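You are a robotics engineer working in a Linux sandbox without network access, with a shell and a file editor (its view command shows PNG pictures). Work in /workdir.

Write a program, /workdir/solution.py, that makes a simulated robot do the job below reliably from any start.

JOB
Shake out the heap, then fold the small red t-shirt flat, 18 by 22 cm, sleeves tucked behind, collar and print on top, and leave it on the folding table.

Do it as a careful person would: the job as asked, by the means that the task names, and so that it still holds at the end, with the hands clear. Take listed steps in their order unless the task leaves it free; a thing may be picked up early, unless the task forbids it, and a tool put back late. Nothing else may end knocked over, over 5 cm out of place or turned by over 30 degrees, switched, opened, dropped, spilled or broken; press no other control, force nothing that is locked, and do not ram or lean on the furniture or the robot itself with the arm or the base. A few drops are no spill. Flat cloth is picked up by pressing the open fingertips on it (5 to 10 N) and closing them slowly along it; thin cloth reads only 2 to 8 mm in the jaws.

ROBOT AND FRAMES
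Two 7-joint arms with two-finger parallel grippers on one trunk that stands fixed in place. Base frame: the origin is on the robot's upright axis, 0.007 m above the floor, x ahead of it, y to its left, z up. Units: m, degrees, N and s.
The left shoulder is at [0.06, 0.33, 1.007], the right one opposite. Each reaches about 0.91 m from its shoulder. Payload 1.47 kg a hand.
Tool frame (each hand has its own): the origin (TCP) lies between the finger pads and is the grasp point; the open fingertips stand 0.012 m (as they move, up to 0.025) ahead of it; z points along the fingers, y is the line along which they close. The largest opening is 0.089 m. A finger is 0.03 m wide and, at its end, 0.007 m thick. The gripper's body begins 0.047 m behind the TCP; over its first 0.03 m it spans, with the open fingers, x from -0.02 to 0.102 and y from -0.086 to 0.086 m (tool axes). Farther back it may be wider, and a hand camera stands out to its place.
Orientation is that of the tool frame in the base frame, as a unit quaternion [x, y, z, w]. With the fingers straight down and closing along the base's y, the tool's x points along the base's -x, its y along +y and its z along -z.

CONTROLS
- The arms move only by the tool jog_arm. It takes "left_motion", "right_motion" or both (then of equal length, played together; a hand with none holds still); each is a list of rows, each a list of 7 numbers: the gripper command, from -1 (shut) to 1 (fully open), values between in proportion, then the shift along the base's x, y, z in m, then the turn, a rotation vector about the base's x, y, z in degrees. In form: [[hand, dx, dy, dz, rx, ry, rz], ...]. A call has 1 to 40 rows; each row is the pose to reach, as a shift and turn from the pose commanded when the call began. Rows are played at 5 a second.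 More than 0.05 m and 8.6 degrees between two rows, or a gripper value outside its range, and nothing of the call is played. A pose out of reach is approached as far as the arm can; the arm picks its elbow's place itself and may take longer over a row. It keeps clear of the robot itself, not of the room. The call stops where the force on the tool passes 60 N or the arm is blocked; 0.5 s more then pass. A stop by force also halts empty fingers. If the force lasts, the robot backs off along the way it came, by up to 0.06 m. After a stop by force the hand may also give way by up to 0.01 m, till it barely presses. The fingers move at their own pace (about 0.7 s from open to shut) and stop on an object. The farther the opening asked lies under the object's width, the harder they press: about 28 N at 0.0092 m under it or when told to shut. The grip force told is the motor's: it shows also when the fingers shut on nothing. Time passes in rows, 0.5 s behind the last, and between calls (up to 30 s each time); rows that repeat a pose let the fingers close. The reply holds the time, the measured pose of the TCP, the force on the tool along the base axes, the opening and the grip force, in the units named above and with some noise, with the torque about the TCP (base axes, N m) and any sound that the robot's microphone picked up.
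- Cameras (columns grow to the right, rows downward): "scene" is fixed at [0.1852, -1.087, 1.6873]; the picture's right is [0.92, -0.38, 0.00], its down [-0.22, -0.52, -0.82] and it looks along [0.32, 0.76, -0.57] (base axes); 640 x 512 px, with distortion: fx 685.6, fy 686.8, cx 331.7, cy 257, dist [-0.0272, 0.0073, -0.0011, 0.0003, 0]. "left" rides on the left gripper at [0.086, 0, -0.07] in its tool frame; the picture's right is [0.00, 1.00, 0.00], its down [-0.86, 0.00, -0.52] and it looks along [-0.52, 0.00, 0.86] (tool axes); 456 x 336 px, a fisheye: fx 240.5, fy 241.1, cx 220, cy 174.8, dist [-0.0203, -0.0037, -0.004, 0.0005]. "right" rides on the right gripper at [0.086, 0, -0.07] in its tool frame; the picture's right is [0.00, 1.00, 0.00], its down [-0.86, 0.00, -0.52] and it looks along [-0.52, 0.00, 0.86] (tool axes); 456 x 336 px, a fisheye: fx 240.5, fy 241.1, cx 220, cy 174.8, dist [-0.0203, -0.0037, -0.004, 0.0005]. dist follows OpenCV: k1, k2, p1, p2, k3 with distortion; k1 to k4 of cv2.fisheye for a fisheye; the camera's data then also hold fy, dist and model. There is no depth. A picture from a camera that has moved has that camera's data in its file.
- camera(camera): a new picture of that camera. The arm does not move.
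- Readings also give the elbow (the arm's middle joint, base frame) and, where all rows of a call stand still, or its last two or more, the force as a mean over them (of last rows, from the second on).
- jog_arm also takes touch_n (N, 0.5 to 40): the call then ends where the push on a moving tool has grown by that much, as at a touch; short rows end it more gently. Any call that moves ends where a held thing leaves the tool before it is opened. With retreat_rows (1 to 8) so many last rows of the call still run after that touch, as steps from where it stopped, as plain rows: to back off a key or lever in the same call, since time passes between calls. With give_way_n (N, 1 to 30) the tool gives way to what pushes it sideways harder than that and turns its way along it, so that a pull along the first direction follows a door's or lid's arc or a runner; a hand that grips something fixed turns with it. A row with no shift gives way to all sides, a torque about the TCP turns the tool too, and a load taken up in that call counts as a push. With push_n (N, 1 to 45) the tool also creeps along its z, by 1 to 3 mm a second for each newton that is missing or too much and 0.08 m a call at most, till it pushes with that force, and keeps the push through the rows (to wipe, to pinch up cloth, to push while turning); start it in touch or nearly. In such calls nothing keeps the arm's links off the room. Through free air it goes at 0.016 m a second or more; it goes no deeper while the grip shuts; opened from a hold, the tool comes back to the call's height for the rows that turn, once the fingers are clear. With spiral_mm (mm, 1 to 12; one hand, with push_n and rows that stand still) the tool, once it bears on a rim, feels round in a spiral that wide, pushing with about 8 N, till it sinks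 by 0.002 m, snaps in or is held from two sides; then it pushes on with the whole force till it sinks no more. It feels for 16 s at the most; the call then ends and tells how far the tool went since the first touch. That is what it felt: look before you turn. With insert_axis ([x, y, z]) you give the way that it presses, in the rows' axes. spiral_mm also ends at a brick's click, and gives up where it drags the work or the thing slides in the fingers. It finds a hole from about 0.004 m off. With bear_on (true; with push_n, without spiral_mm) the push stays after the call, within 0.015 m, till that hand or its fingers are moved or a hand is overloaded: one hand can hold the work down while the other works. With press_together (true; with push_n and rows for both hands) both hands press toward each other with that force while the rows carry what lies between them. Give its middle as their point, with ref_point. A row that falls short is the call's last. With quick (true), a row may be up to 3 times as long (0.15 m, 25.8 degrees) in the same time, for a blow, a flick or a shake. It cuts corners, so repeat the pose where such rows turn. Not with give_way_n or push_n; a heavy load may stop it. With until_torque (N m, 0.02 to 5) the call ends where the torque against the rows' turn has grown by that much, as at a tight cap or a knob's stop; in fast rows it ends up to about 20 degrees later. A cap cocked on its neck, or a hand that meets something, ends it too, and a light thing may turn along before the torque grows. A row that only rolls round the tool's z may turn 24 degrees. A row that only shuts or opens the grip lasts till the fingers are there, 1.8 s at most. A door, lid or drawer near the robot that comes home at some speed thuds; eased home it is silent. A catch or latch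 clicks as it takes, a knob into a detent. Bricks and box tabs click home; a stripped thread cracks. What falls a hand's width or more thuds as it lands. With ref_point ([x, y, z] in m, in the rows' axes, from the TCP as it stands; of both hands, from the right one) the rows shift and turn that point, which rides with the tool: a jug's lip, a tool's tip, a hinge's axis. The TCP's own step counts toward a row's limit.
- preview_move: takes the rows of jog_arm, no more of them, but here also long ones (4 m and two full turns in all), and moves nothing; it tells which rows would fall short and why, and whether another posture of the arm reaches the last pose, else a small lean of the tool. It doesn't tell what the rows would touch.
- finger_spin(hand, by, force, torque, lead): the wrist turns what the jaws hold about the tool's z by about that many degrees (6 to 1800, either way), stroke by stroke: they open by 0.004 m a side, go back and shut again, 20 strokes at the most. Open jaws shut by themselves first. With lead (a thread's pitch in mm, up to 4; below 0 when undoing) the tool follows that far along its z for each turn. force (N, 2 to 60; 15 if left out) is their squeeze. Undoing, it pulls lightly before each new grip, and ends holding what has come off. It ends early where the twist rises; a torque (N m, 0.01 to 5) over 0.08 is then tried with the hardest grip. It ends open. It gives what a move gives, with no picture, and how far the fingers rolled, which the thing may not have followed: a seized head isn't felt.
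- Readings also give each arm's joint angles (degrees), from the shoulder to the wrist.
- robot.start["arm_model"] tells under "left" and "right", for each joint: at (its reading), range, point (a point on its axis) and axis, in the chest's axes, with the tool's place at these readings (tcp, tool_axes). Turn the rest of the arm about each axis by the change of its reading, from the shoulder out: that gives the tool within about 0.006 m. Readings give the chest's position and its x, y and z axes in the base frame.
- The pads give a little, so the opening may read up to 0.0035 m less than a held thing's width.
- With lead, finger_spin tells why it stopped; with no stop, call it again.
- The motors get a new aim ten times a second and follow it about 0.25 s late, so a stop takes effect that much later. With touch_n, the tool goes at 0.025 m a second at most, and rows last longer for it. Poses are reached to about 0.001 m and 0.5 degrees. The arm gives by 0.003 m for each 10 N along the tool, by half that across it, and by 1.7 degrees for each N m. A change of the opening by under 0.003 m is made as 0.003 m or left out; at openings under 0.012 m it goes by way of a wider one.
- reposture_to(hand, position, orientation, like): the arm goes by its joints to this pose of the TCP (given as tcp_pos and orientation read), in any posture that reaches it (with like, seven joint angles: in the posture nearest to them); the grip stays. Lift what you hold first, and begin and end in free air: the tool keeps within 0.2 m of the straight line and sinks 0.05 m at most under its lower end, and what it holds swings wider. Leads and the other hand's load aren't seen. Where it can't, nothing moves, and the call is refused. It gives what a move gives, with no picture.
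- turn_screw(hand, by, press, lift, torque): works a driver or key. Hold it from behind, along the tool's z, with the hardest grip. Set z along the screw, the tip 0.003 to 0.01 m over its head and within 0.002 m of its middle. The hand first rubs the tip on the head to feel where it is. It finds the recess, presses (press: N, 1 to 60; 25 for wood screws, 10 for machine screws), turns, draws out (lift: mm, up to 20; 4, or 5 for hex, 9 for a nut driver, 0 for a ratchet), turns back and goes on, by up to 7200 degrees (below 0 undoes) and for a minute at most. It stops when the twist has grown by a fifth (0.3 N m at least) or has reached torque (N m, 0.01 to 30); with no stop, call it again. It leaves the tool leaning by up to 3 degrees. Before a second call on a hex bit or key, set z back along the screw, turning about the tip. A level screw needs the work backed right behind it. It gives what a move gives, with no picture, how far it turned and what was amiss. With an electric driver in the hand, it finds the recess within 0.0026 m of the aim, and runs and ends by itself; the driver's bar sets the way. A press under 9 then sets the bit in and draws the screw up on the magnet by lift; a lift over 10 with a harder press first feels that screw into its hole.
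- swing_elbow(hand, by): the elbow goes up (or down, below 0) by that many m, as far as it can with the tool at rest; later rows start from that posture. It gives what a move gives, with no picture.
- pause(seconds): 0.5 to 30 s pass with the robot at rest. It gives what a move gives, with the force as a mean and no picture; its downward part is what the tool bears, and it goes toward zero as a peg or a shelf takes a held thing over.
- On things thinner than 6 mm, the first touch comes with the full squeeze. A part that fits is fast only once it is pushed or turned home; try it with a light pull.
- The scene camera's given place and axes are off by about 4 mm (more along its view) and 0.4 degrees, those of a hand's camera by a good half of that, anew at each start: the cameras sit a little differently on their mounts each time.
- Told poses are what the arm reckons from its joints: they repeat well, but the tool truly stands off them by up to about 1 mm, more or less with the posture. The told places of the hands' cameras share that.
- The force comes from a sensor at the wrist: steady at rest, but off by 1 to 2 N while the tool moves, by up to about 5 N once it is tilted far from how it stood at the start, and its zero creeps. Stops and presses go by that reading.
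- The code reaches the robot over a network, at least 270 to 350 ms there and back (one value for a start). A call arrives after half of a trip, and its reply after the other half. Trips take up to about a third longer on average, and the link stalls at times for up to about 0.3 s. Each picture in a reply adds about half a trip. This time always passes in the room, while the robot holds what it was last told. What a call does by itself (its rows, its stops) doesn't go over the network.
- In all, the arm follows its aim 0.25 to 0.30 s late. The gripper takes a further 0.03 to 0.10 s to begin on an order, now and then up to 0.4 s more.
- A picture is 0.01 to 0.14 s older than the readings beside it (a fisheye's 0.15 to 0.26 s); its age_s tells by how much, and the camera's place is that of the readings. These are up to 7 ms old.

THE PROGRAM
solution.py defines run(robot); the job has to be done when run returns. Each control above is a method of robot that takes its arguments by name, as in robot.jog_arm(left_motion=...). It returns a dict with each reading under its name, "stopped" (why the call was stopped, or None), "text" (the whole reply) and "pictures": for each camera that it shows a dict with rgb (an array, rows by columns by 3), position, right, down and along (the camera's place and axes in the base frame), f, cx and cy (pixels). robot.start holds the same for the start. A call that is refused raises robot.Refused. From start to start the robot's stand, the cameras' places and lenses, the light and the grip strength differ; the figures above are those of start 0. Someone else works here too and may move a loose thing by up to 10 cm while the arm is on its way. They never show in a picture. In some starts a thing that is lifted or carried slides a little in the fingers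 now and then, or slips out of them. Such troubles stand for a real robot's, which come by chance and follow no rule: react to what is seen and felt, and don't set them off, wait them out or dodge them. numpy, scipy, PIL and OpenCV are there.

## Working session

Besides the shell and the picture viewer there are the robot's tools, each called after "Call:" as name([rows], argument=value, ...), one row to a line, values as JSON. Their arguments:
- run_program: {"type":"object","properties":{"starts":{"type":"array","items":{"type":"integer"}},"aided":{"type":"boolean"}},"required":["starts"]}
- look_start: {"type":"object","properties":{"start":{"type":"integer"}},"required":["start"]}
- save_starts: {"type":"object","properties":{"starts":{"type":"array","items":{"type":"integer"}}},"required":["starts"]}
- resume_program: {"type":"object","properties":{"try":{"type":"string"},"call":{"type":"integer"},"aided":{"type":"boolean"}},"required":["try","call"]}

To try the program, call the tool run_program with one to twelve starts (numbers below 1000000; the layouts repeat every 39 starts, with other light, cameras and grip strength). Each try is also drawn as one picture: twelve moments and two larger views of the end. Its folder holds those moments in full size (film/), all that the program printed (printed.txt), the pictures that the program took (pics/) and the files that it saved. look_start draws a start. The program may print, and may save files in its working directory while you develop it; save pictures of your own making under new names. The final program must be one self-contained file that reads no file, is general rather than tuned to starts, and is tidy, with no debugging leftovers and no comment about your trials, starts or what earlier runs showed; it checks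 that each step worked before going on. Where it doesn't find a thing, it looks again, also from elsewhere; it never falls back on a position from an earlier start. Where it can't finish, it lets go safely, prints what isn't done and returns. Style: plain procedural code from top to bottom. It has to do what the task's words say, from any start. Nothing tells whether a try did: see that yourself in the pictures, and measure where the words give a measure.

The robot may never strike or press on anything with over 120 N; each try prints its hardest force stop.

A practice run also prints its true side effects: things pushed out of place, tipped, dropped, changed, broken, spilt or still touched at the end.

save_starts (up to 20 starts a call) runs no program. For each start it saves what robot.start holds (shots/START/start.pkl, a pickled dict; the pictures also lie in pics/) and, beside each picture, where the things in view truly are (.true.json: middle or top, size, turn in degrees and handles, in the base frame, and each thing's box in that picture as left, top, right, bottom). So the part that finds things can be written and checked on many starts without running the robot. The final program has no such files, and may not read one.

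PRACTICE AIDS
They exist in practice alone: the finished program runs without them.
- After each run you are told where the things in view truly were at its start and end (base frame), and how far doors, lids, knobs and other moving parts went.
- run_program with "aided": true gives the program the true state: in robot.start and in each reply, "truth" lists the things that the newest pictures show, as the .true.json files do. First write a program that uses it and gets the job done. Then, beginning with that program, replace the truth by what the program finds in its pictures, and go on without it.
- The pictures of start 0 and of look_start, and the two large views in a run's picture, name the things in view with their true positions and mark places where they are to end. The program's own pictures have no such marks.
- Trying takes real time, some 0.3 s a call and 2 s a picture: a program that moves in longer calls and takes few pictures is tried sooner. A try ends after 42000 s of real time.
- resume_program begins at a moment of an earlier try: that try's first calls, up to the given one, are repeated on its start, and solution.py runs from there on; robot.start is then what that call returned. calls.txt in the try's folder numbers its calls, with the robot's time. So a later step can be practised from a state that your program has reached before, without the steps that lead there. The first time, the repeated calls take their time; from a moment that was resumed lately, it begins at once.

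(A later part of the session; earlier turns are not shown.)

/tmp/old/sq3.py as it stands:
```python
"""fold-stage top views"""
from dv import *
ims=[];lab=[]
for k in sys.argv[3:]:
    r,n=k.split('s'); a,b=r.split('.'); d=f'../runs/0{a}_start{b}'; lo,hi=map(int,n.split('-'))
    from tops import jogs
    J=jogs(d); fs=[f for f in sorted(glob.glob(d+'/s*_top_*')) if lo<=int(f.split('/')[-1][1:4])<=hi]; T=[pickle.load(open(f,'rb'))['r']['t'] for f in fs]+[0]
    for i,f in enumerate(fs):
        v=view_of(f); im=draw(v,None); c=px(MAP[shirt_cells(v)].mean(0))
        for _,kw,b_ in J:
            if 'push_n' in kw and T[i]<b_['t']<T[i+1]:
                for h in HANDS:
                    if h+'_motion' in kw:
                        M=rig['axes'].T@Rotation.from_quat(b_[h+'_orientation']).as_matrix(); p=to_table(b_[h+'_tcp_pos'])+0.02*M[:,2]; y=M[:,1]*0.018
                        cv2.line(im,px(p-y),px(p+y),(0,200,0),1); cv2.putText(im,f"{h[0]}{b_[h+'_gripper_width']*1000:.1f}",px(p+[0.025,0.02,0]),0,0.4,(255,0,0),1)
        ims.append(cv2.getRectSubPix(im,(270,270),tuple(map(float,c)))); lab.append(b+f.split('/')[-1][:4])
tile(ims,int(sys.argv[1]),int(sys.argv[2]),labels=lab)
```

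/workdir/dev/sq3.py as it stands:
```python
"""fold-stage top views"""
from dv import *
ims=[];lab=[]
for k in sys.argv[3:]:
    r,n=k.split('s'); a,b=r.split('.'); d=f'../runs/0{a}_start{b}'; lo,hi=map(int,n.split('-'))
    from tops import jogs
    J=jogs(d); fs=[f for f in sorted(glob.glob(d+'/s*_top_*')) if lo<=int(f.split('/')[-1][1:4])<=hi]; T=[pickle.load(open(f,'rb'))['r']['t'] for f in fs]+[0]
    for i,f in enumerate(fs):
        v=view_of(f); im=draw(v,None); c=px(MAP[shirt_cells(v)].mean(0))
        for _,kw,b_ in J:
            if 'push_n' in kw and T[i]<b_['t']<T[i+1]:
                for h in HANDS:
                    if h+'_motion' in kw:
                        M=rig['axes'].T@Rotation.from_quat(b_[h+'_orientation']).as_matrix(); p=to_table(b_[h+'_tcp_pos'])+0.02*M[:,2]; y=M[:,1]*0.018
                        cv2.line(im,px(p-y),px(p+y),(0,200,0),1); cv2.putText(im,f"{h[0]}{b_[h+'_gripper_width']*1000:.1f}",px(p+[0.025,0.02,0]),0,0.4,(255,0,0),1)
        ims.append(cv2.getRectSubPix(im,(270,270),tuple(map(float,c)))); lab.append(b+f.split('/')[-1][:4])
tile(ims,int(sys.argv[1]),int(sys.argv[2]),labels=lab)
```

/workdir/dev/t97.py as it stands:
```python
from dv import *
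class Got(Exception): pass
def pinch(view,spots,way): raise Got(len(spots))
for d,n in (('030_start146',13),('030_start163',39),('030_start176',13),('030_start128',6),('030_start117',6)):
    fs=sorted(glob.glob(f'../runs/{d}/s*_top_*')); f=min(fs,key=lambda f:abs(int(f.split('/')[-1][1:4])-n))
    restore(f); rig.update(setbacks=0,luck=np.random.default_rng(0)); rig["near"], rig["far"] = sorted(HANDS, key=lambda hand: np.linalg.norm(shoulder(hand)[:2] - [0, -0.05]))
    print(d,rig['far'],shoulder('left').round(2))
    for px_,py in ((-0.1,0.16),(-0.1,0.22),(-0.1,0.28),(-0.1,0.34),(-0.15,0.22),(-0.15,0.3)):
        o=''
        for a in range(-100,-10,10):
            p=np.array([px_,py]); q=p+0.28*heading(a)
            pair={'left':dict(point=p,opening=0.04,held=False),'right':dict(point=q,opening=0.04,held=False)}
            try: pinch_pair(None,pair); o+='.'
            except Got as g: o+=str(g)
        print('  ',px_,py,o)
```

View /workdir/pics/a.png

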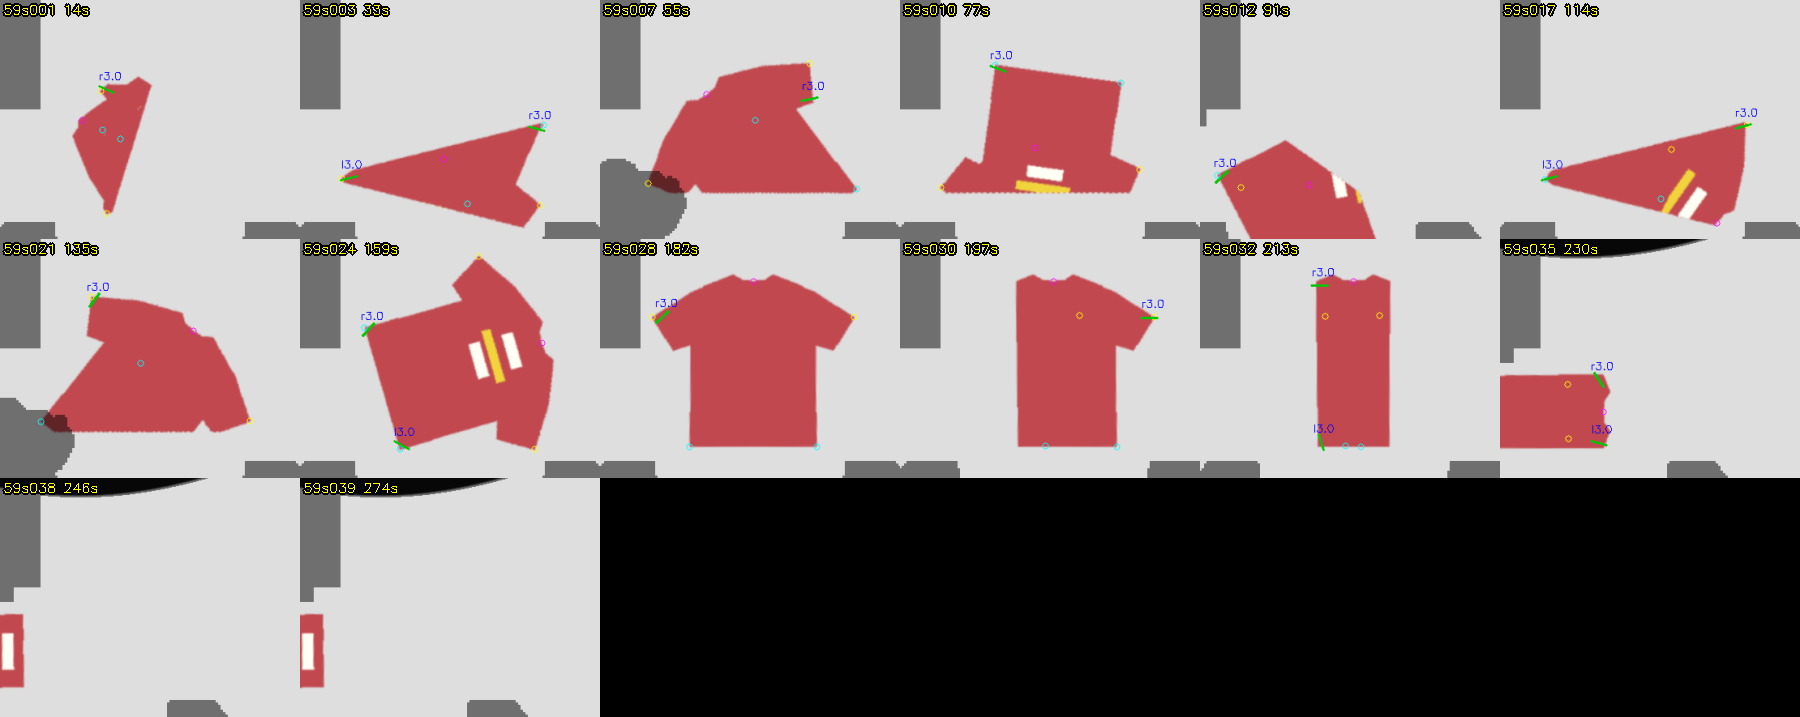

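```bash
cd /workdir/dev; sed -i 's/^for d,n in/import dv; dv.pinch=pinch\nfor d,n in/' t97.py; python3 t97.py
```

```text
030_start146 left [-0.82  0.39  0.16]
   -0.1 0.16 .12222222
   -0.1 0.22 .12222222
   -0.1 0.28 .1222221.
   -0.1 0.34 .22222...
   -0.15 0.22 ..1222222
   -0.15 0.3 ..12222..
030_start163 left [-0.81  0.4   0.15]
   -0.1 0.16 .22222222
   -0.1 0.22 122222222
   -0.1 0.28 12222221.
   -0.1 0.34 222222...
   -0.15 0.22 ..2222222
   -0.15 0.3 .222222..
030_start176 left [-0.8   0.38  0.15]
   -0.1 0.16 .12222222
   -0.1 0.22 .12222222
   -0.1 0.28 .1222221.
   -0.1 0.34 122222...
   -0.15 0.22 ..1222222
   -0.15 0.3 ..22222..
030_start128 left [-0.88  0.04  0.16]
   -0.1 0.16 222222222
   -0.1 0.22 222222222
   -0.1 0.28 22222221.
   -0.1 0.34 222222...
   -0.15 0.22 222222222
   -0.15 0.3 2222222..
030_start117 left [-0.58  0.44  0.16]
   -0.1 0.16 222222222
   -0.1 0.22 222222222
   -0.1 0.28 22222221.
   -0.1 0.34 222222...
   -0.15 0.22 222222222
   -0.15 0.3 2222222..
```

Call:
run_program(starts=[185,202,215,224,241,198,200,205,211,218,197,206], aided=true)

```text
start 185: the program ran to its end; ended at 689 s after 306 calls; force stops 0; side effects: none; picture: runs/031_start185/film.png
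truly, at the start (base frame, m): folding table top [0.393, -0.515, 0.843], turned -133.0 degrees; small red t-shirt middle [0.364, -0.421, 0.867], its own corners (two of the hem, then the upper outer ends) [[0.424, -0.404, 0.845], [0.405, -0.429, 0.872], [0.356, -0.467, 0.852], [0.466, -0.358, 0.844]], the middle of its top edge [0.407, -0.481, 0.862], 23% lying open; guest towel middle [0.498, 0.235, 1.095], its own corners [[0.378, 0.334, 0.922], [0.603, 0.123, 0.925], [0.618, 0.14, 0.955], [0.397, 0.343, 0.957]], 5% lying open; towel warmer switch middle [0.641, -0.378, 0.877], turned to -7.0 degrees (shut -7.0, open 7.0); towel warmer door middle [0.743, -0.269, 1.042], turned to 0.0 degrees (shut 0.0, open 110.0)
truly, at the end (base frame, m): folding table top [0.393, -0.515, 0.843], turned -133.0 degrees; small red t-shirt middle [0.33, -0.512, 0.851], its own corners (two of the hem, then the upper outer ends) [[0.425, -0.292, 0.859], [0.402, -0.525, 0.854], [0.111, -0.64, 0.849], [0.546, -0.566, 0.848]], the middle of its top edge [0.304, -0.661, 0.846], 59% lying open; guest towel middle [0.498, 0.235, 1.095], its own corners [[0.378, 0.334, 0.922], [0.603, 0.123, 0.925], [0.618, 0.14, 0.955], [0.397, 0.343, 0.957]], 5% lying open
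truly, parts that move: towel warmer switch turns from -7 (shut) to 7 (open) degrees: -7 at the start, -7 to -7 on the way, -7 at the end; towel warmer door turns from 0 (shut) to 110 (open) degrees: 0 at the start, 0 to 0 on the way, 0 at the end; tumble dryer water tank slides from 0 (shut) to 200 (open) mm: 0 at the start, 0 to 0 on the way, 0 at the end; tumble dryer program dial turns from 0 (shut) to 315 (open) degrees: 0 at the start, 0 to 0 on the way, 0 at the end

start 202: the program ran to its end; ended at 696 s after 282 calls; force stops 0; side effects: none; picture: runs/031_start202/film.png
truly, at the start (base frame, m): folding table top [0.439, -0.487, 0.859], turned -129.0 degrees; small red t-shirt middle [0.354, -0.385, 0.889], its own corners (two of the hem, then the upper outer ends) [[0.425, -0.422, 0.86], [0.356, -0.397, 0.86], [0.31, -0.337, 0.86], [0.343, -0.482, 0.86]], the middle of its top edge [0.265, -0.35, 0.855], 19% lying open; guest towel middle [0.492, 0.269, 1.11], its own corners [[0.365, 0.358, 0.938], [0.605, 0.164, 0.94], [0.618, 0.182, 0.971], [0.384, 0.369, 0.972]], 5% lying open
truly, at the end (base frame, m): folding table top [0.439, -0.487, 0.859], turned -129.0 degrees; small red t-shirt middle [0.446, -0.529, 0.867], its own corners (two of the hem, then the upper outer ends) [[0.564, -0.421, 0.86], [0.435, -0.325, 0.879], [0.214, -0.592, 0.87], [0.648, -0.667, 0.863]], the middle of its top edge [0.388, -0.677, 0.861], 71% lying open; guest towel middle [0.492, 0.269, 1.11], its own corners [[0.365, 0.358, 0.938], [0.605, 0.164, 0.94], [0.618, 0.182, 0.971], [0.384, 0.369, 0.972]], 5% lying open
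truly, parts that move: tumble dryer water tank slides from 0 (shut) to 200 (open) mm: 0 at the start, 0 to 0 on the way, 0 at the end; towel warmer door turns from 0 (shut) to 110 (open) degrees: 0 at the start, 0 to 0 on the way, 0 at the end; towel warmer switch turns from -7 (shut) to 7 (open) degrees: -7 at the start, -7 to -7 on the way, -7 at the end

start 215: the program ran to its end; ended at 668 s after 279 calls; force stops 0; side effects: none; picture: runs/031_start215/film.png
truly, at the start (base frame, m): folding table top [0.384, -0.503, 0.857], turned -133.0 degrees; small red t-shirt middle [0.349, -0.425, 0.89], its own corners (two of the hem, then the upper outer ends) [[0.298, -0.368, 0.859], [0.331, -0.432, 0.859], [0.373, -0.465, 0.859], [0.368, -0.334, 0.859]], the middle of its top edge [0.4, -0.41, 0.861], 20% lying open; guest towel middle [0.493, 0.247, 1.109], its own corners [[0.373, 0.345, 0.937], [0.598, 0.134, 0.939], [0.613, 0.15, 0.969], [0.393, 0.354, 0.971]], 5% lying open; towel warmer door middle [0.736, -0.259, 1.056], turned to 0.0 degrees (shut 0.0, open 110.0); towel warmer switch middle [0.633, -0.367, 0.892], turned to -7.0 degrees (shut -7.0, open 7.0)
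truly, at the end (base frame, m): folding table top [0.384, -0.503, 0.857], turned -133.0 degrees; small red t-shirt middle [0.3, -0.459, 0.871], its own corners (two of the hem, then the upper outer ends) [[0.321, -0.412, 0.859], [0.177, -0.561, 0.859], [0.187, -0.646, 0.867], [0.485, -0.29, 0.859]], the middle of its top edge [0.366, -0.484, 0.876], 42% lying open; guest towel middle [0.493, 0.247, 1.109], its own corners [[0.373, 0.345, 0.937], [0.598, 0.134, 0.939], [0.613, 0.15, 0.969], [0.393, 0.354, 0.971]], 5% lying open
truly, parts that move: towel warmer door turns from 0 (shut) to 110 (open) degrees: 0 at the start, 0 to 0 on the way, 0 at the end; towel warmer switch turns from -7 (shut) to 7 (open) degrees: -7 at the start, -7 to -7 on the way, -7 at the end; tumble dryer water tank slides from 0 (shut) to 200 (open) mm: 0 at the start, 0 to 0 on the way, 0 at the end; tumble dryer program dial turns from 0 (shut) to 315 (open) degrees: 0 at the start, 0 to 0 on the way, 0 at the end

start 224: the program ran to its end; ended at 800 s after 326 calls; force stops 0; side effects: none; picture: runs/031_start224/film.png
truly, at the start (base frame, m): folding table top [0.393, -0.515, 0.843], turned -133.0 degrees; small red t-shirt middle [0.364, -0.421, 0.867], its own corners (two of the hem, then the upper outer ends) [[0.424, -0.404, 0.845], [0.405, -0.429, 0.872], [0.356, -0.467, 0.852], [0.466, -0.358, 0.844]], the middle of its top edge [0.407, -0.481, 0.862], 23% lying open; guest towel middle [0.498, 0.235, 1.095], its own corners [[0.377, 0.334, 0.922], [0.603, 0.123, 0.925], [0.618, 0.14, 0.955], [0.397, 0.343, 0.957]], 5% lying open; towel warmer switch middle [0.641, -0.378, 0.877], turned to -7.0 degrees (shut -7.0, open 7.0); towel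 warmer plug middle [0.752, -0.714, 1.043], turned -133.0 degrees
truly, at the end (base frame, m): folding table top [0.393, -0.515, 0.843], turned -133.0 degrees; small red t-shirt middle [0.317, -0.464, 0.854], its own corners (two of the hem, then the upper outer ends) [[0.347, -0.42, 0.878], [0.399, -0.393, 0.845], [0.121, -0.592, 0.858], [0.519, -0.521, 0.85]], the middle of its top edge [0.281, -0.62, 0.846], 50% lying open; guest towel middle [0.498, 0.235, 1.095], its own corners [[0.377, 0.334, 0.922], [0.603, 0.123, 0.925], [0.618, 0.14, 0.955], [0.397, 0.343, 0.957]], 5% lying open
truly, parts that move: towel warmer switch turns from -7 (shut) to 7 (open) degrees: -7 at the start, -7 to -7 on the way, -7 at the end; tumble dryer water tank slides from 0 (shut) to 200 (open) mm: 0 at the start, 0 to 0 on the way, 0 at the end; towel warmer door turns from 0 (shut) to 110 (open) degrees: 0 at the start, 0 to 0 on the way, 0 at the end

start 241: the program ran to its end; ended at 677 s after 282 calls; force stops 0; side effects: none; picture: runs/031_start241/film.png
truly, at the start (base frame, m): folding table top [0.439, -0.487, 0.859], turned -129.0 degrees; small red t-shirt middle [0.354, -0.385, 0.889], its own corners (two of the hem, then the upper outer ends) [[0.425, -0.422, 0.86], [0.356, -0.397, 0.86], [0.31, -0.337, 0.86], [0.343, -0.482, 0.86]], the middle of its top edge [0.265, -0.35, 0.855], 19% lying open; guest towel middle [0.492, 0.269, 1.11], its own corners [[0.365, 0.358, 0.938], [0.605, 0.164, 0.94], [0.618, 0.182, 0.971], [0.384, 0.369, 0.972]], 5% lying open; towel warmer switch middle [0.677, -0.333, 0.893], turned to -7.0 degrees (shut -7.0, open 7.0)
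truly, at the end (base frame, m): folding table top [0.439, -0.487, 0.859], turned -129.0 degrees; small red t-shirt middle [0.314, -0.535, 0.87], its own corners (two of the hem, then the upper outer ends) [[0.406, -0.436, 0.86], [0.414, -0.348, 0.871], [0.347, -0.529, 0.86], [0.298, -0.72, 0.86]], the middle of its top edge [0.16, -0.626, 0.86], 44% lying open; guest towel middle [0.492, 0.269, 1.11], its own corners [[0.365, 0.358, 0.938], [0.605, 0.164, 0.94], [0.618, 0.182, 0.971], [0.384, 0.369, 0.972]], 5% lying open
truly, parts that move: towel warmer switch turns from -7 (shut) to 7 (open) degrees: -7 at the start, -7 to -7 on the way, -7 at the end; tumble dryer water tank slides from 0 (shut) to 200 (open) mm: 0 at the start, 0 to 0 on the way, 0 at the end; towel warmer door turns from 0 (shut) to 110 (open) degrees: 0 at the start, 0 to 0 on the way, 0 at the end

start 198: the program ran to its end; ended at 781 s after 336 calls; force stops 0; side effects: none; picture: runs/031_start198/film.png
truly, at the start (base frame, m): folding table top [0.485, 0.448, 0.845], turned -38.0 degrees; small red t-shirt middle [0.386, 0.377, 0.871], its own corners (two of the hem, then the upper outer ends) [[0.416, 0.43, 0.847], [0.407, 0.395, 0.874], [0.332, 0.463, 0.846], [0.476, 0.427, 0.846]], the middle of its top edge [0.364, 0.355, 0.852], 22% lying open; towel warmer switch middle [0.328, 0.684, 0.879], turned to -7.0 degrees (shut -7.0, open 7.0); towel warmer door middle [0.21, 0.776, 1.044], turned to 0.0 degrees (shut 0.0, open 110.0)
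truly, at the end (base frame, m): folding table top [0.485, 0.448, 0.845], turned -38.0 degrees; small red t-shirt middle [0.59, 0.428, 0.852], its own corners (two of the hem, then the upper outer ends) [[0.532, 0.19, 0.848], [0.361, 0.342, 0.847], [0.55, 0.591, 0.846], [0.798, 0.444, 0.852]], the middle of its top edge [0.693, 0.594, 0.848], 79% lying open
truly, parts that move: towel warmer switch turns from -7 (shut) to 7 (open) degrees: -7 at the start, -7 to -7 on the way, -7 at the end; towel warmer door turns from 0 (shut) to 110 (open) degrees: 0 at the start, 0 to 0 on the way, 0 at the end; tumble dryer water tank slides from 0 (shut) to 200 (open) mm: 0 at the start, 0 to 0 on the way, 0 at the end; tumble dryer program dial turns from 0 (shut) to 315 (open) degrees: 0 at the start, 0 to 0 on the way, 0 at the end

start 200: the program ran to its end; ended at 725 s after 317 calls; force stops 0; side effects: race tee is still touched; picture: runs/031_start200/film.png
truly, at the start (base frame, m): small red t-shirt middle [0.521, 0.316, 0.887], its own corners (two of the hem, then the upper outer ends) [[0.502, 0.327, 0.856], [0.509, 0.281, 0.857], [0.541, 0.376, 0.856], [0.444, 0.286, 0.856]], the middle of its top edge [0.493, 0.383, 0.862], 19% lying open; towel warmer door middle [0.376, 0.703, 1.054], turned to 0.0 degrees (shut 0.0, open 110.0); towel warmer switch middle [0.473, 0.59, 0.889], turned to -7.0 degrees (shut -7.0, open 7.0)
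truly, at the end (base frame, m): folding table top [0.581, 0.327, 0.855], turned -50.0 degrees; small red t-shirt middle [0.64, 0.204, 0.861], its own corners (two of the hem, then the upper outer ends) [[0.712, -0.031, 0.863], [0.667, 0.174, 0.857], [0.404, 0.326, 0.859], [0.848, 0.241, 0.863]], the middle of its top edge [0.628, 0.37, 0.857], 64% lying open; tumble dryer program dial middle [0.89, -0.322, 0.782], turned to 0.0 degrees (shut 0.0, open 315.0); hand towel middle [1.08, 0.069, 0.857], its own corners [[1.324, 0.068, 0.86], [1.131, 0.299, 0.849], [0.853, 0.066, 0.838], [1.045, -0.147, 0.871]], 100% lying open; wash cloth middle [1.049, -0.193, 0.861], its own corners [[1.181, -0.225, 0.858], [0.997, -0.071, 0.858], [0.997, -0.076, 0.869], [1.177, -0.226, 0.864]], 52% lying open
truly, parts that move: towel warmer door turns from 0 (shut) to 110 (open) degrees: 0 at the start, 0 to 0 on the way, 0 at the end; towel warmer switch turns from -7 (shut) to 7 (open) degrees: -7 at the start, -7 to -7 on the way, -7 at the end; tumble dryer water tank slides from 0 (shut) to 200 (open) mm: 0 at the start, 0 to 0 on the way, 0 at the end; tumble dryer program dial turns from 0 (shut) to 315 (open) degrees: 0 at the start, 0 to 0 on the way, 0 at the end

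start 205: the program ran to its end; ended at 752 s after 304 calls; force stops 0; side effects: none; picture: runs/031_start205/film.png
truly, at the start (base frame, m): folding table top [0.536, 0.378, 0.861], turned -46.0 degrees; small red t-shirt middle [0.439, 0.365, 0.893], its own corners (two of the hem, then the upper outer ends) [[0.437, 0.315, 0.863], [0.411, 0.36, 0.883], [0.508, 0.317, 0.863], [0.35, 0.355, 0.862]], the middle of its top edge [0.514, 0.419, 0.866], 18% lying open; towel warmer door middle [0.307, 0.739, 1.06], turned to 0.0 degrees (shut 0.0, open 110.0); towel warmer switch middle [0.411, 0.632, 0.895], turned to -7.0 degrees (shut -7.0, open 7.0); towel warmer cord middle [0.713, 0.725, 0.923]
truly, at the end (base frame, m): folding table top [0.536, 0.378, 0.861], turned -46.0 degrees; small red t-shirt middle [0.643, 0.243, 0.875], its own corners (two of the hem, then the upper outer ends) [[0.747, 0.217, 0.868], [0.681, 0.186, 0.873], [0.608, 0.213, 0.869], [0.64, 0.266, 0.87]], the middle of its top edge [0.737, 0.183, 0.864], 26% lying open
truly, parts that move: towel warmer door turns from 0 (shut) to 110 (open) degrees: 0 at the start, 0 to 0 on the way, 0 at the end; towel warmer switch turns from -7 (shut) to 7 (open) degrees: -7 at the start, -7 to -7 on the way, -7 at the end; tumble dryer water tank slides from 0 (shut) to 200 (open) mm: 0 at the start, 0 to 0 on the way, 0 at the end; tumble dryer program dial turns from 0 (shut) to 315 (open) degrees: 0 at the start, 0 to 0 on the way, 0 at the end

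start 211: the program ran to its end; ended at 738 s after 303 calls; force stops 0; side effects: none; picture: runs/031_start211/film.png
truly, at the start (base frame, m): folding table top [0.498, 0.413, 0.853], turned -38.0 degrees; small red t-shirt middle [0.46, 0.324, 0.884], its own corners (two of the hem, then the upper outer ends) [[0.465, 0.266, 0.854], [0.463, 0.318, 0.864], [0.575, 0.329, 0.854], [0.321, 0.353, 0.854]], the middle of its top edge [0.49, 0.394, 0.861], 22% lying open; towel warmer switch middle [0.34, 0.649, 0.887], turned to -7.0 degrees (shut -7.0, open 7.0); towel warmer door middle [0.223, 0.742, 1.052], turned to 0.0 degrees (shut 0.0, open 110.0)
truly, at the end (base frame, m): folding table top [0.498, 0.413, 0.853], turned -38.0 degrees; small red t-shirt middle [0.487, 0.301, 0.865], its own corners (two of the hem, then the upper outer ends) [[0.486, 0.428, 0.872], [0.375, 0.389, 0.854], [0.367, 0.434, 0.867], [0.67, 0.196, 0.865]], the middle of its top edge [0.534, 0.291, 0.882], 43% lying open
truly, parts that move: towel warmer switch turns from -7 (shut) to 7 (open) degrees: -7 at the start, -7 to -7 on the way, -7 at the end; towel warmer door turns from 0 (shut) to 110 (open) degrees: 0 at the start, 0 to 0 on the way, 0 at the end; tumble dryer water tank slides from 0 (shut) to 200 (open) mm: 0 at the start, 0 to 0 on the way, 0 at the end; tumble dryer program dial turns from 0 (shut) to 315 (open) degrees: 0 at the start, 0 to 0 on the way, 0 at the end

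start 218: the program ran to its end; ended at 807 s after 346 calls; force stops 0; side effects: none; picture: runs/031_start218/film.png
truly, at the start (base frame, m): folding table top [0.514, 0.394, 0.855], turned -43.0 degrees; small red t-shirt middle [0.416, 0.386, 0.88], its own corners (two of the hem, then the upper outer ends) [[0.353, 0.361, 0.857], [0.378, 0.401, 0.869], [0.453, 0.393, 0.857], [0.315, 0.408, 0.857]], the middle of its top edge [0.422, 0.48, 0.875], 23% lying open; towel warmer door middle [0.265, 0.742, 1.054], turned to 0.0 degrees (shut 0.0, open 110.0); towel warmer switch middle [0.375, 0.641, 0.89], turned to -7.0 degrees (shut -7.0, open 7.0); towel warmer plug middle [0.71, 0.755, 1.055], turned -43.0 degrees; towel warmer cord middle [0.672, 0.751, 0.917]
truly, at the end (base frame, m): folding table top [0.514, 0.394, 0.855], turned -43.0 degrees; small red t-shirt middle [0.637, 0.233, 0.869], its own corners (two of the hem, then the upper outer ends) [[0.736, 0.267, 0.857], [0.674, 0.23, 0.863], [0.711, 0.195, 0.858], [0.705, 0.243, 0.869]], the middle of its top edge [0.749, 0.193, 0.859], 27% lying open; towel warmer door middle [0.265, 0.742, 1.054], turned to 0.0 degrees (shut 0.0, open 110.0)
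truly, parts that move: towel warmer door turns from 0 (shut) to 110 (open) degrees: 0 at the start, 0 to 0 on the way, 0 at the end; towel warmer switch turns from -7 (shut) to 7 (open) degrees: -7 at the start, -7 to -7 on the way, -7 at the end; tumble dryer water tank slides from 0 (shut) to 200 (open) mm: 0 at the start, 0 to 0 on the way, 0 at the end; tumble dryer program dial turns from 0 (shut) to 315 (open) degrees: 0 at the start, 0 to 0 on the way, 0 at the end

start 197: the program ran to its end; ended at 681 s after 279 calls; force stops 0; side effects: none; picture: runs/031_start197/film.png
truly, at the start (base frame, m): folding table top [0.567, -0.435, 0.85], turned -139.0 degrees; small red t-shirt middle [0.489, -0.373, 0.882], its own corners (two of the hem, then the upper outer ends) [[0.538, -0.385, 0.852], [0.493, -0.366, 0.852], [0.442, -0.283, 0.851], [0.525, -0.449, 0.851]], the middle of its top edge [0.415, -0.367, 0.852], 20% lying open
truly, at the end (base frame, m): folding table top [0.567, -0.435, 0.85], turned -139.0 degrees; small red t-shirt middle [0.461, -0.484, 0.855], its own corners (two of the hem, then the upper outer ends) [[0.269, -0.458, 0.861], [0.491, -0.257, 0.878], [0.717, -0.438, 0.857], [0.384, -0.665, 0.851]], the middle of its top edge [0.571, -0.65, 0.852], 85% lying open; guest towel middle [0.748, 0.301, 1.102], its own corners [[0.637, 0.41, 0.93], [0.841, 0.179, 0.932], [0.858, 0.194, 0.962], [0.658, 0.417, 0.964]], 5% lying open
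truly, parts that move: tumble dryer water tank slides from 0 (shut) to 200 (open) mm: 0 at the start, 0 to 0 on the way, 0 at the end; towel warmer door turns from 0 (shut) to 110 (open) degrees: 0 at the start, 0 to 0 on the way, 0 at the end; towel warmer switch turns from -7 (shut) to 7 (open) degrees: -7 at the start, -7 to -7 on the way, -7 at the end; tumble dryer program dial turns from 0 (shut) to 315 (open) degrees: 0 at the start, 0 to 0 on the way, 0 at the end

start 206: the program ran to its end; ended at 732 s after 312 calls; force stops 0; side effects: race tee is still touched; picture: runs/031_start206/film.png
truly, at the start (base frame, m): folding table top [0.611, -0.363, 0.844], turned -139.0 degrees; small red t-shirt middle [0.579, -0.236, 0.873], its own corners (two of the hem, then the upper outer ends) [[0.523, -0.213, 0.846], [0.561, -0.236, 0.846], [0.538, -0.351, 0.846], [0.618, -0.126, 0.845]], the middle of its top edge [0.61, -0.23, 0.849], 22% lying open
truly, at the end (base frame, m): folding table top [0.611, -0.363, 0.844], turned -139.0 degrees; small red t-shirt middle [0.559, -0.378, 0.849], its own corners (two of the hem, then the upper outer ends) [[0.801, -0.303, 0.846], [0.574, -0.191, 0.856], [0.32, -0.331, 0.821], [0.705, -0.59, 0.847]], the middle of its top edge [0.455, -0.519, 0.849], 87% lying open
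truly, parts that move: tumble dryer water tank slides from 0 (shut) to 200 (open) mm: 0 at the start, 0 to 0 on the way, 0 at the end; towel warmer door turns from 0 (shut) to 110 (open) degrees: 0 at the start, 0 to 0 on the way, 0 at the end; towel warmer switch turns from -7 (shut) to 7 (open) degrees: -7 at the start, -7 to -7 on the way, -7 at the end; tumble dryer program dial turns from 0 (shut) to 315 (open) degrees: 0 at the start, 0 to 0 on the way, 0 at the end
```

```bash
cd /workdir/dev; python3 brief.py ../runs/031_start*; grep -l -E "leant|STOPPED|Traceback" ../runs/031_start*/log.txt; grep -h "  >" ../runs/031_start*/log.txt | cut -c1-100 | sed 's/[0-9.]\+/N/g' | sort | uniq -c | sort -rn | head
```

```text
185 687s |.23 |.23 1s |.43 ?? |.43 ??* |.79 1s |.49 ?? !<lost hold of the cloth (right room [-0.07, 0.18, 0> |.5 ?? |.56 HlCl* |.89 HlHr |.83 TUGs1 |.86 TUGs- |.88 -HlTl |.83 HlTr |.53 HlTl* |.65 ?rTr |.64 1s |.34 ?? |.67 |.67 PASS HlHrs |.45 |.8 HrSl short landing 0.006 |.39 ??* |.76 ?rCl |.59 CAP
197 679s |.2 |.2 1s STOPPED stopped in row 4 (right hand): the held thing left t !<was stopped trying to shake the shirt None> |.17 1s |.3 1s |.33 1s |.41 ?? |.4 ??* |.54 ClHl |.62 ?rCl* |.47 1s |.42 ??s |.32 |.32 1s |.4 ?? STOPPED stopped in row 5 (right hand): the held thing left t !<was stopped trying to shake the shirt (right reach> |.36 ?? |.31 |.32 1s |.4 ?? |.82 TlHl* |.81 TUGs- |.83 |.83 SlTr |.62 PASS HlHrs |.49 |.49 |.85 CAP
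198 780s |.22 |.22 1s |.36 ??s |.55 |.56 TlHl |.81 HrHl* |.87 HlHrs !<nw make way for the other hand (left room [0.036, > |.87 HlHrs |.88 HlHrs |.81 HlHrs |.81 TUGs- |.89 TUGs1 |.9 Fl |.69 Fl |.51 Fl |.45 . . SW |.45 S.010 |.24 |.25 rect 0.201 0.208 0.775 64.920 0.006 0.012 Not the fold is off size, 20 by 21 cm !<the fold is off size, 20 by 21 cm (right reach [-0> |.25 1s |.36 ?? |.36 ??* |.56 Hl?r |.77 TUGs- |.78 HlHrs |.78 TUGs1 |.79 HlHr |.79 CAP
200 725s |.19 |.19 1s |.33 ?? |.68 |.69 HrCr |.69 HrHl |.88 HlHrs |.89 Fl |.65 Fl |.53 Fl |.5 Fl |.45 Fl |.41 . . SW |.42 S.010 |.24 |.25 rect 0.194 0.212 0.797 72.320 0.012 0.001 Not the fold is lopsided !<the fold is lopsided (arms [-0.104, 0.0, 0.34])> |.25 1s |.36 ?? short landing 0.008 |.34 |.35 1s |.25 1s |.39 ?? short landing 0.008 |.35 |.36 1s |.42 ?? |.46 ??* short landing 0.007 |.32 1s |.31 ?? |.64 CAP
202 695s |.19 |.19 1s |.33 1s |.37 ?? |.47 ??* |.83 -HlTl |.77 Hl?r* |.63 TUGs- |.65 TUGs1 |.65 ?lTr |.56 HlTl* |.6 ?lNr |.48 HlHr* |.73 TUGs1 |.72 TUGs- |.77 HlHr |.77 TUGs- |.78 TUGs1 |.78 Hl?r |.78 TUGs1 |.79 TUGs- |.8 HlCl |.57 HlSl* |.71 CAP
205 752s |.18 |.18 1s |.35 ?? |.52 ??* |.43 1s |.35 ?? |.41 ??* |.88 HlHr |.86 TUGs1 |.87 TUGs- |.89 Fl |.65 Fl |.47 Fl |.35 !<the shirt lost its shape (left room [0.145, -0.008> |.35 1s |.32 ?? |.4 ??* |.76 HrTr |.86 TUGh1 |.9 TUGs1 |.89 HlHrs |.91 Fl |.72 Fl |.48 Fl |.44 . . SW |.44 S.010 |.25 |.26 CAP
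206 731s |.22 |.22 1s |.36 ?? |.59 |.61 ?rTr |.93 |.93 --HrHl |.82 HlHrs |.93 Fr |.71 Fr |.51 Fr |.44 . . SW |.44 S.010 |.22 |.23 rect 0.176 0.207 0.829 65.040 0.010 0.004 done None !<again (left reach [-0.05, 0.105, 0.073])> |.23 1s |.34 ?? short landing 0.008 |.28 |.3 1s |.33 ?? |.66 HlTl* |.81 |.81 ?lHr STOPPED stopped in row 3 (right hand): the held thing left t !<lost hold of the cloth (right reach [-0.112, -0.22> |.43 ?? |.44 |.45 1s |.39 ??s |.45 |.46 ?rTr |.87 CAP
211 737s |.22 |.22 1s |.38 --?? short landing 0.000 |.35 |.35 1s |.41 ?? |.81 |.83 HrCr |.92 HlHr |.93 Fl |.69 Fl |.5 Fl |.43 Fl |.4 . . SW |.41 Fl |.4 S.010 |.22 |.23 rect 0.159 0.213 0.853 71.920 0.006 0.009 Not the fold is off size, 16 by 21 cm !<the fold is off size, 16 by 21 cm (arms [-0.119, -> |.23 1s |.37 -?? |.46 |.48 -CrHr |.72 ?l?l |.74 SlHl |.8 HrHl |.81 -ClHl !<lost hold of the cloth (arms [-0.155, -0.159, 0.13> |.2 1s |.43 CAP
215 668s |.2 |.2 1s |.37 ??s |.43 ??* |.74 PASS HlHrs |.51 |.91 -HlTl |.72 ---?lTr |.51 ??* |.44 ?rSr short landing 0.002 |.25 |.26 1s |.4 ?? |.57 HrSl* |.58 ?rTr |.65 ?rTl* |.39 1s |.41 ?? |.59 TrTl* |.71 1s |.43 1s |.42 CAP
218 804s |.23 |.23 1s |.34 ?? |.71 |.73 HlHr |.89 TUGs- |.91 Fl |.67 Fl |.52 Fl |.47 Fl |.45 . . SW |.46 S.010 |.24 |.26 rect 0.183 0.217 0.843 72.320 0.011 0.009 done None !<again (right reach [-0.253, -0.302, 0.296])> |.26 1s |.43 -?? |.48 |.49 -ClHl |.68 TUGh- |.69 TUGs- |.71 |.71 ?r?l |.62 Sl?l |.76 Hr?l |.72 HlHrs |.83 TUGs- |.87 TUGs1 |.9 Fl |.67 Fl |.53 Fl |.47 . . SW |.46 S.010 |.26 |.27 CAP
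224 798s |.23 |.23 1s |.43 ?? |.34 |.36 1s |.32 1s |.38 ?? |.6 HlTl* |.87 Hl?r |.78 TUGs1 |.83 TUGs- |.87 -HlTl |.82 HlHr* |.76 TUGs1 |.79 TUGs- |.86 Fr |.68 Fr |.51 . . . . . . Fr !<lost hold of the cloth (right reach [-0.192, -0.16> |.51 . . . . . . Fr |.47 . . . . SW |.47 |.47 . . . . . . . . . . !<could not bring the shirt's shoulders within reach> |.47 |.47 . . . . . . . . . SW |.49 . . Fl |.47 S.010 |.26 |.26 |.25 |.25 rect 0.200 0.208 0.848 64.400 0.018 0.022 Not the fold is lopsided !<the fold is lopsided (arms [-0.075, 0.423, 0.219])> |.25 |.25 1s |.38 1s |.38 ?? |.55 ?lTl* |.5 CAP
241 675s |.19 |.19 1s |.31 1s |.4 ?? |.36 |.37 1s |.44 ?? short landing 0.007 |.31 |.31 1s |.39 ?? |.73 TlTr* |.72 PASS HlHrs |.49 |.91 HrTl |.64 HrNr* |.66 1s |.44 ?? |.4 ??* |.75 -?lAl |.61 ?lTr* |.51 ?lTl |.67 -?lNr* |.44 CAP
../runs/031_start197/log.txt
../runs/031_start206/log.txt
```

```bash
cd /workdir/dev; python3 sq3.py 8 240 31.198s30-75 31.200s10-40 31.211s15-42 31.224s30-78 2>&1 | tail -3; cp ../pics/a.png ../pics/b.png; python3 pk3.py 4 400 ../runs/031_start*
```

```text
(no output)
```

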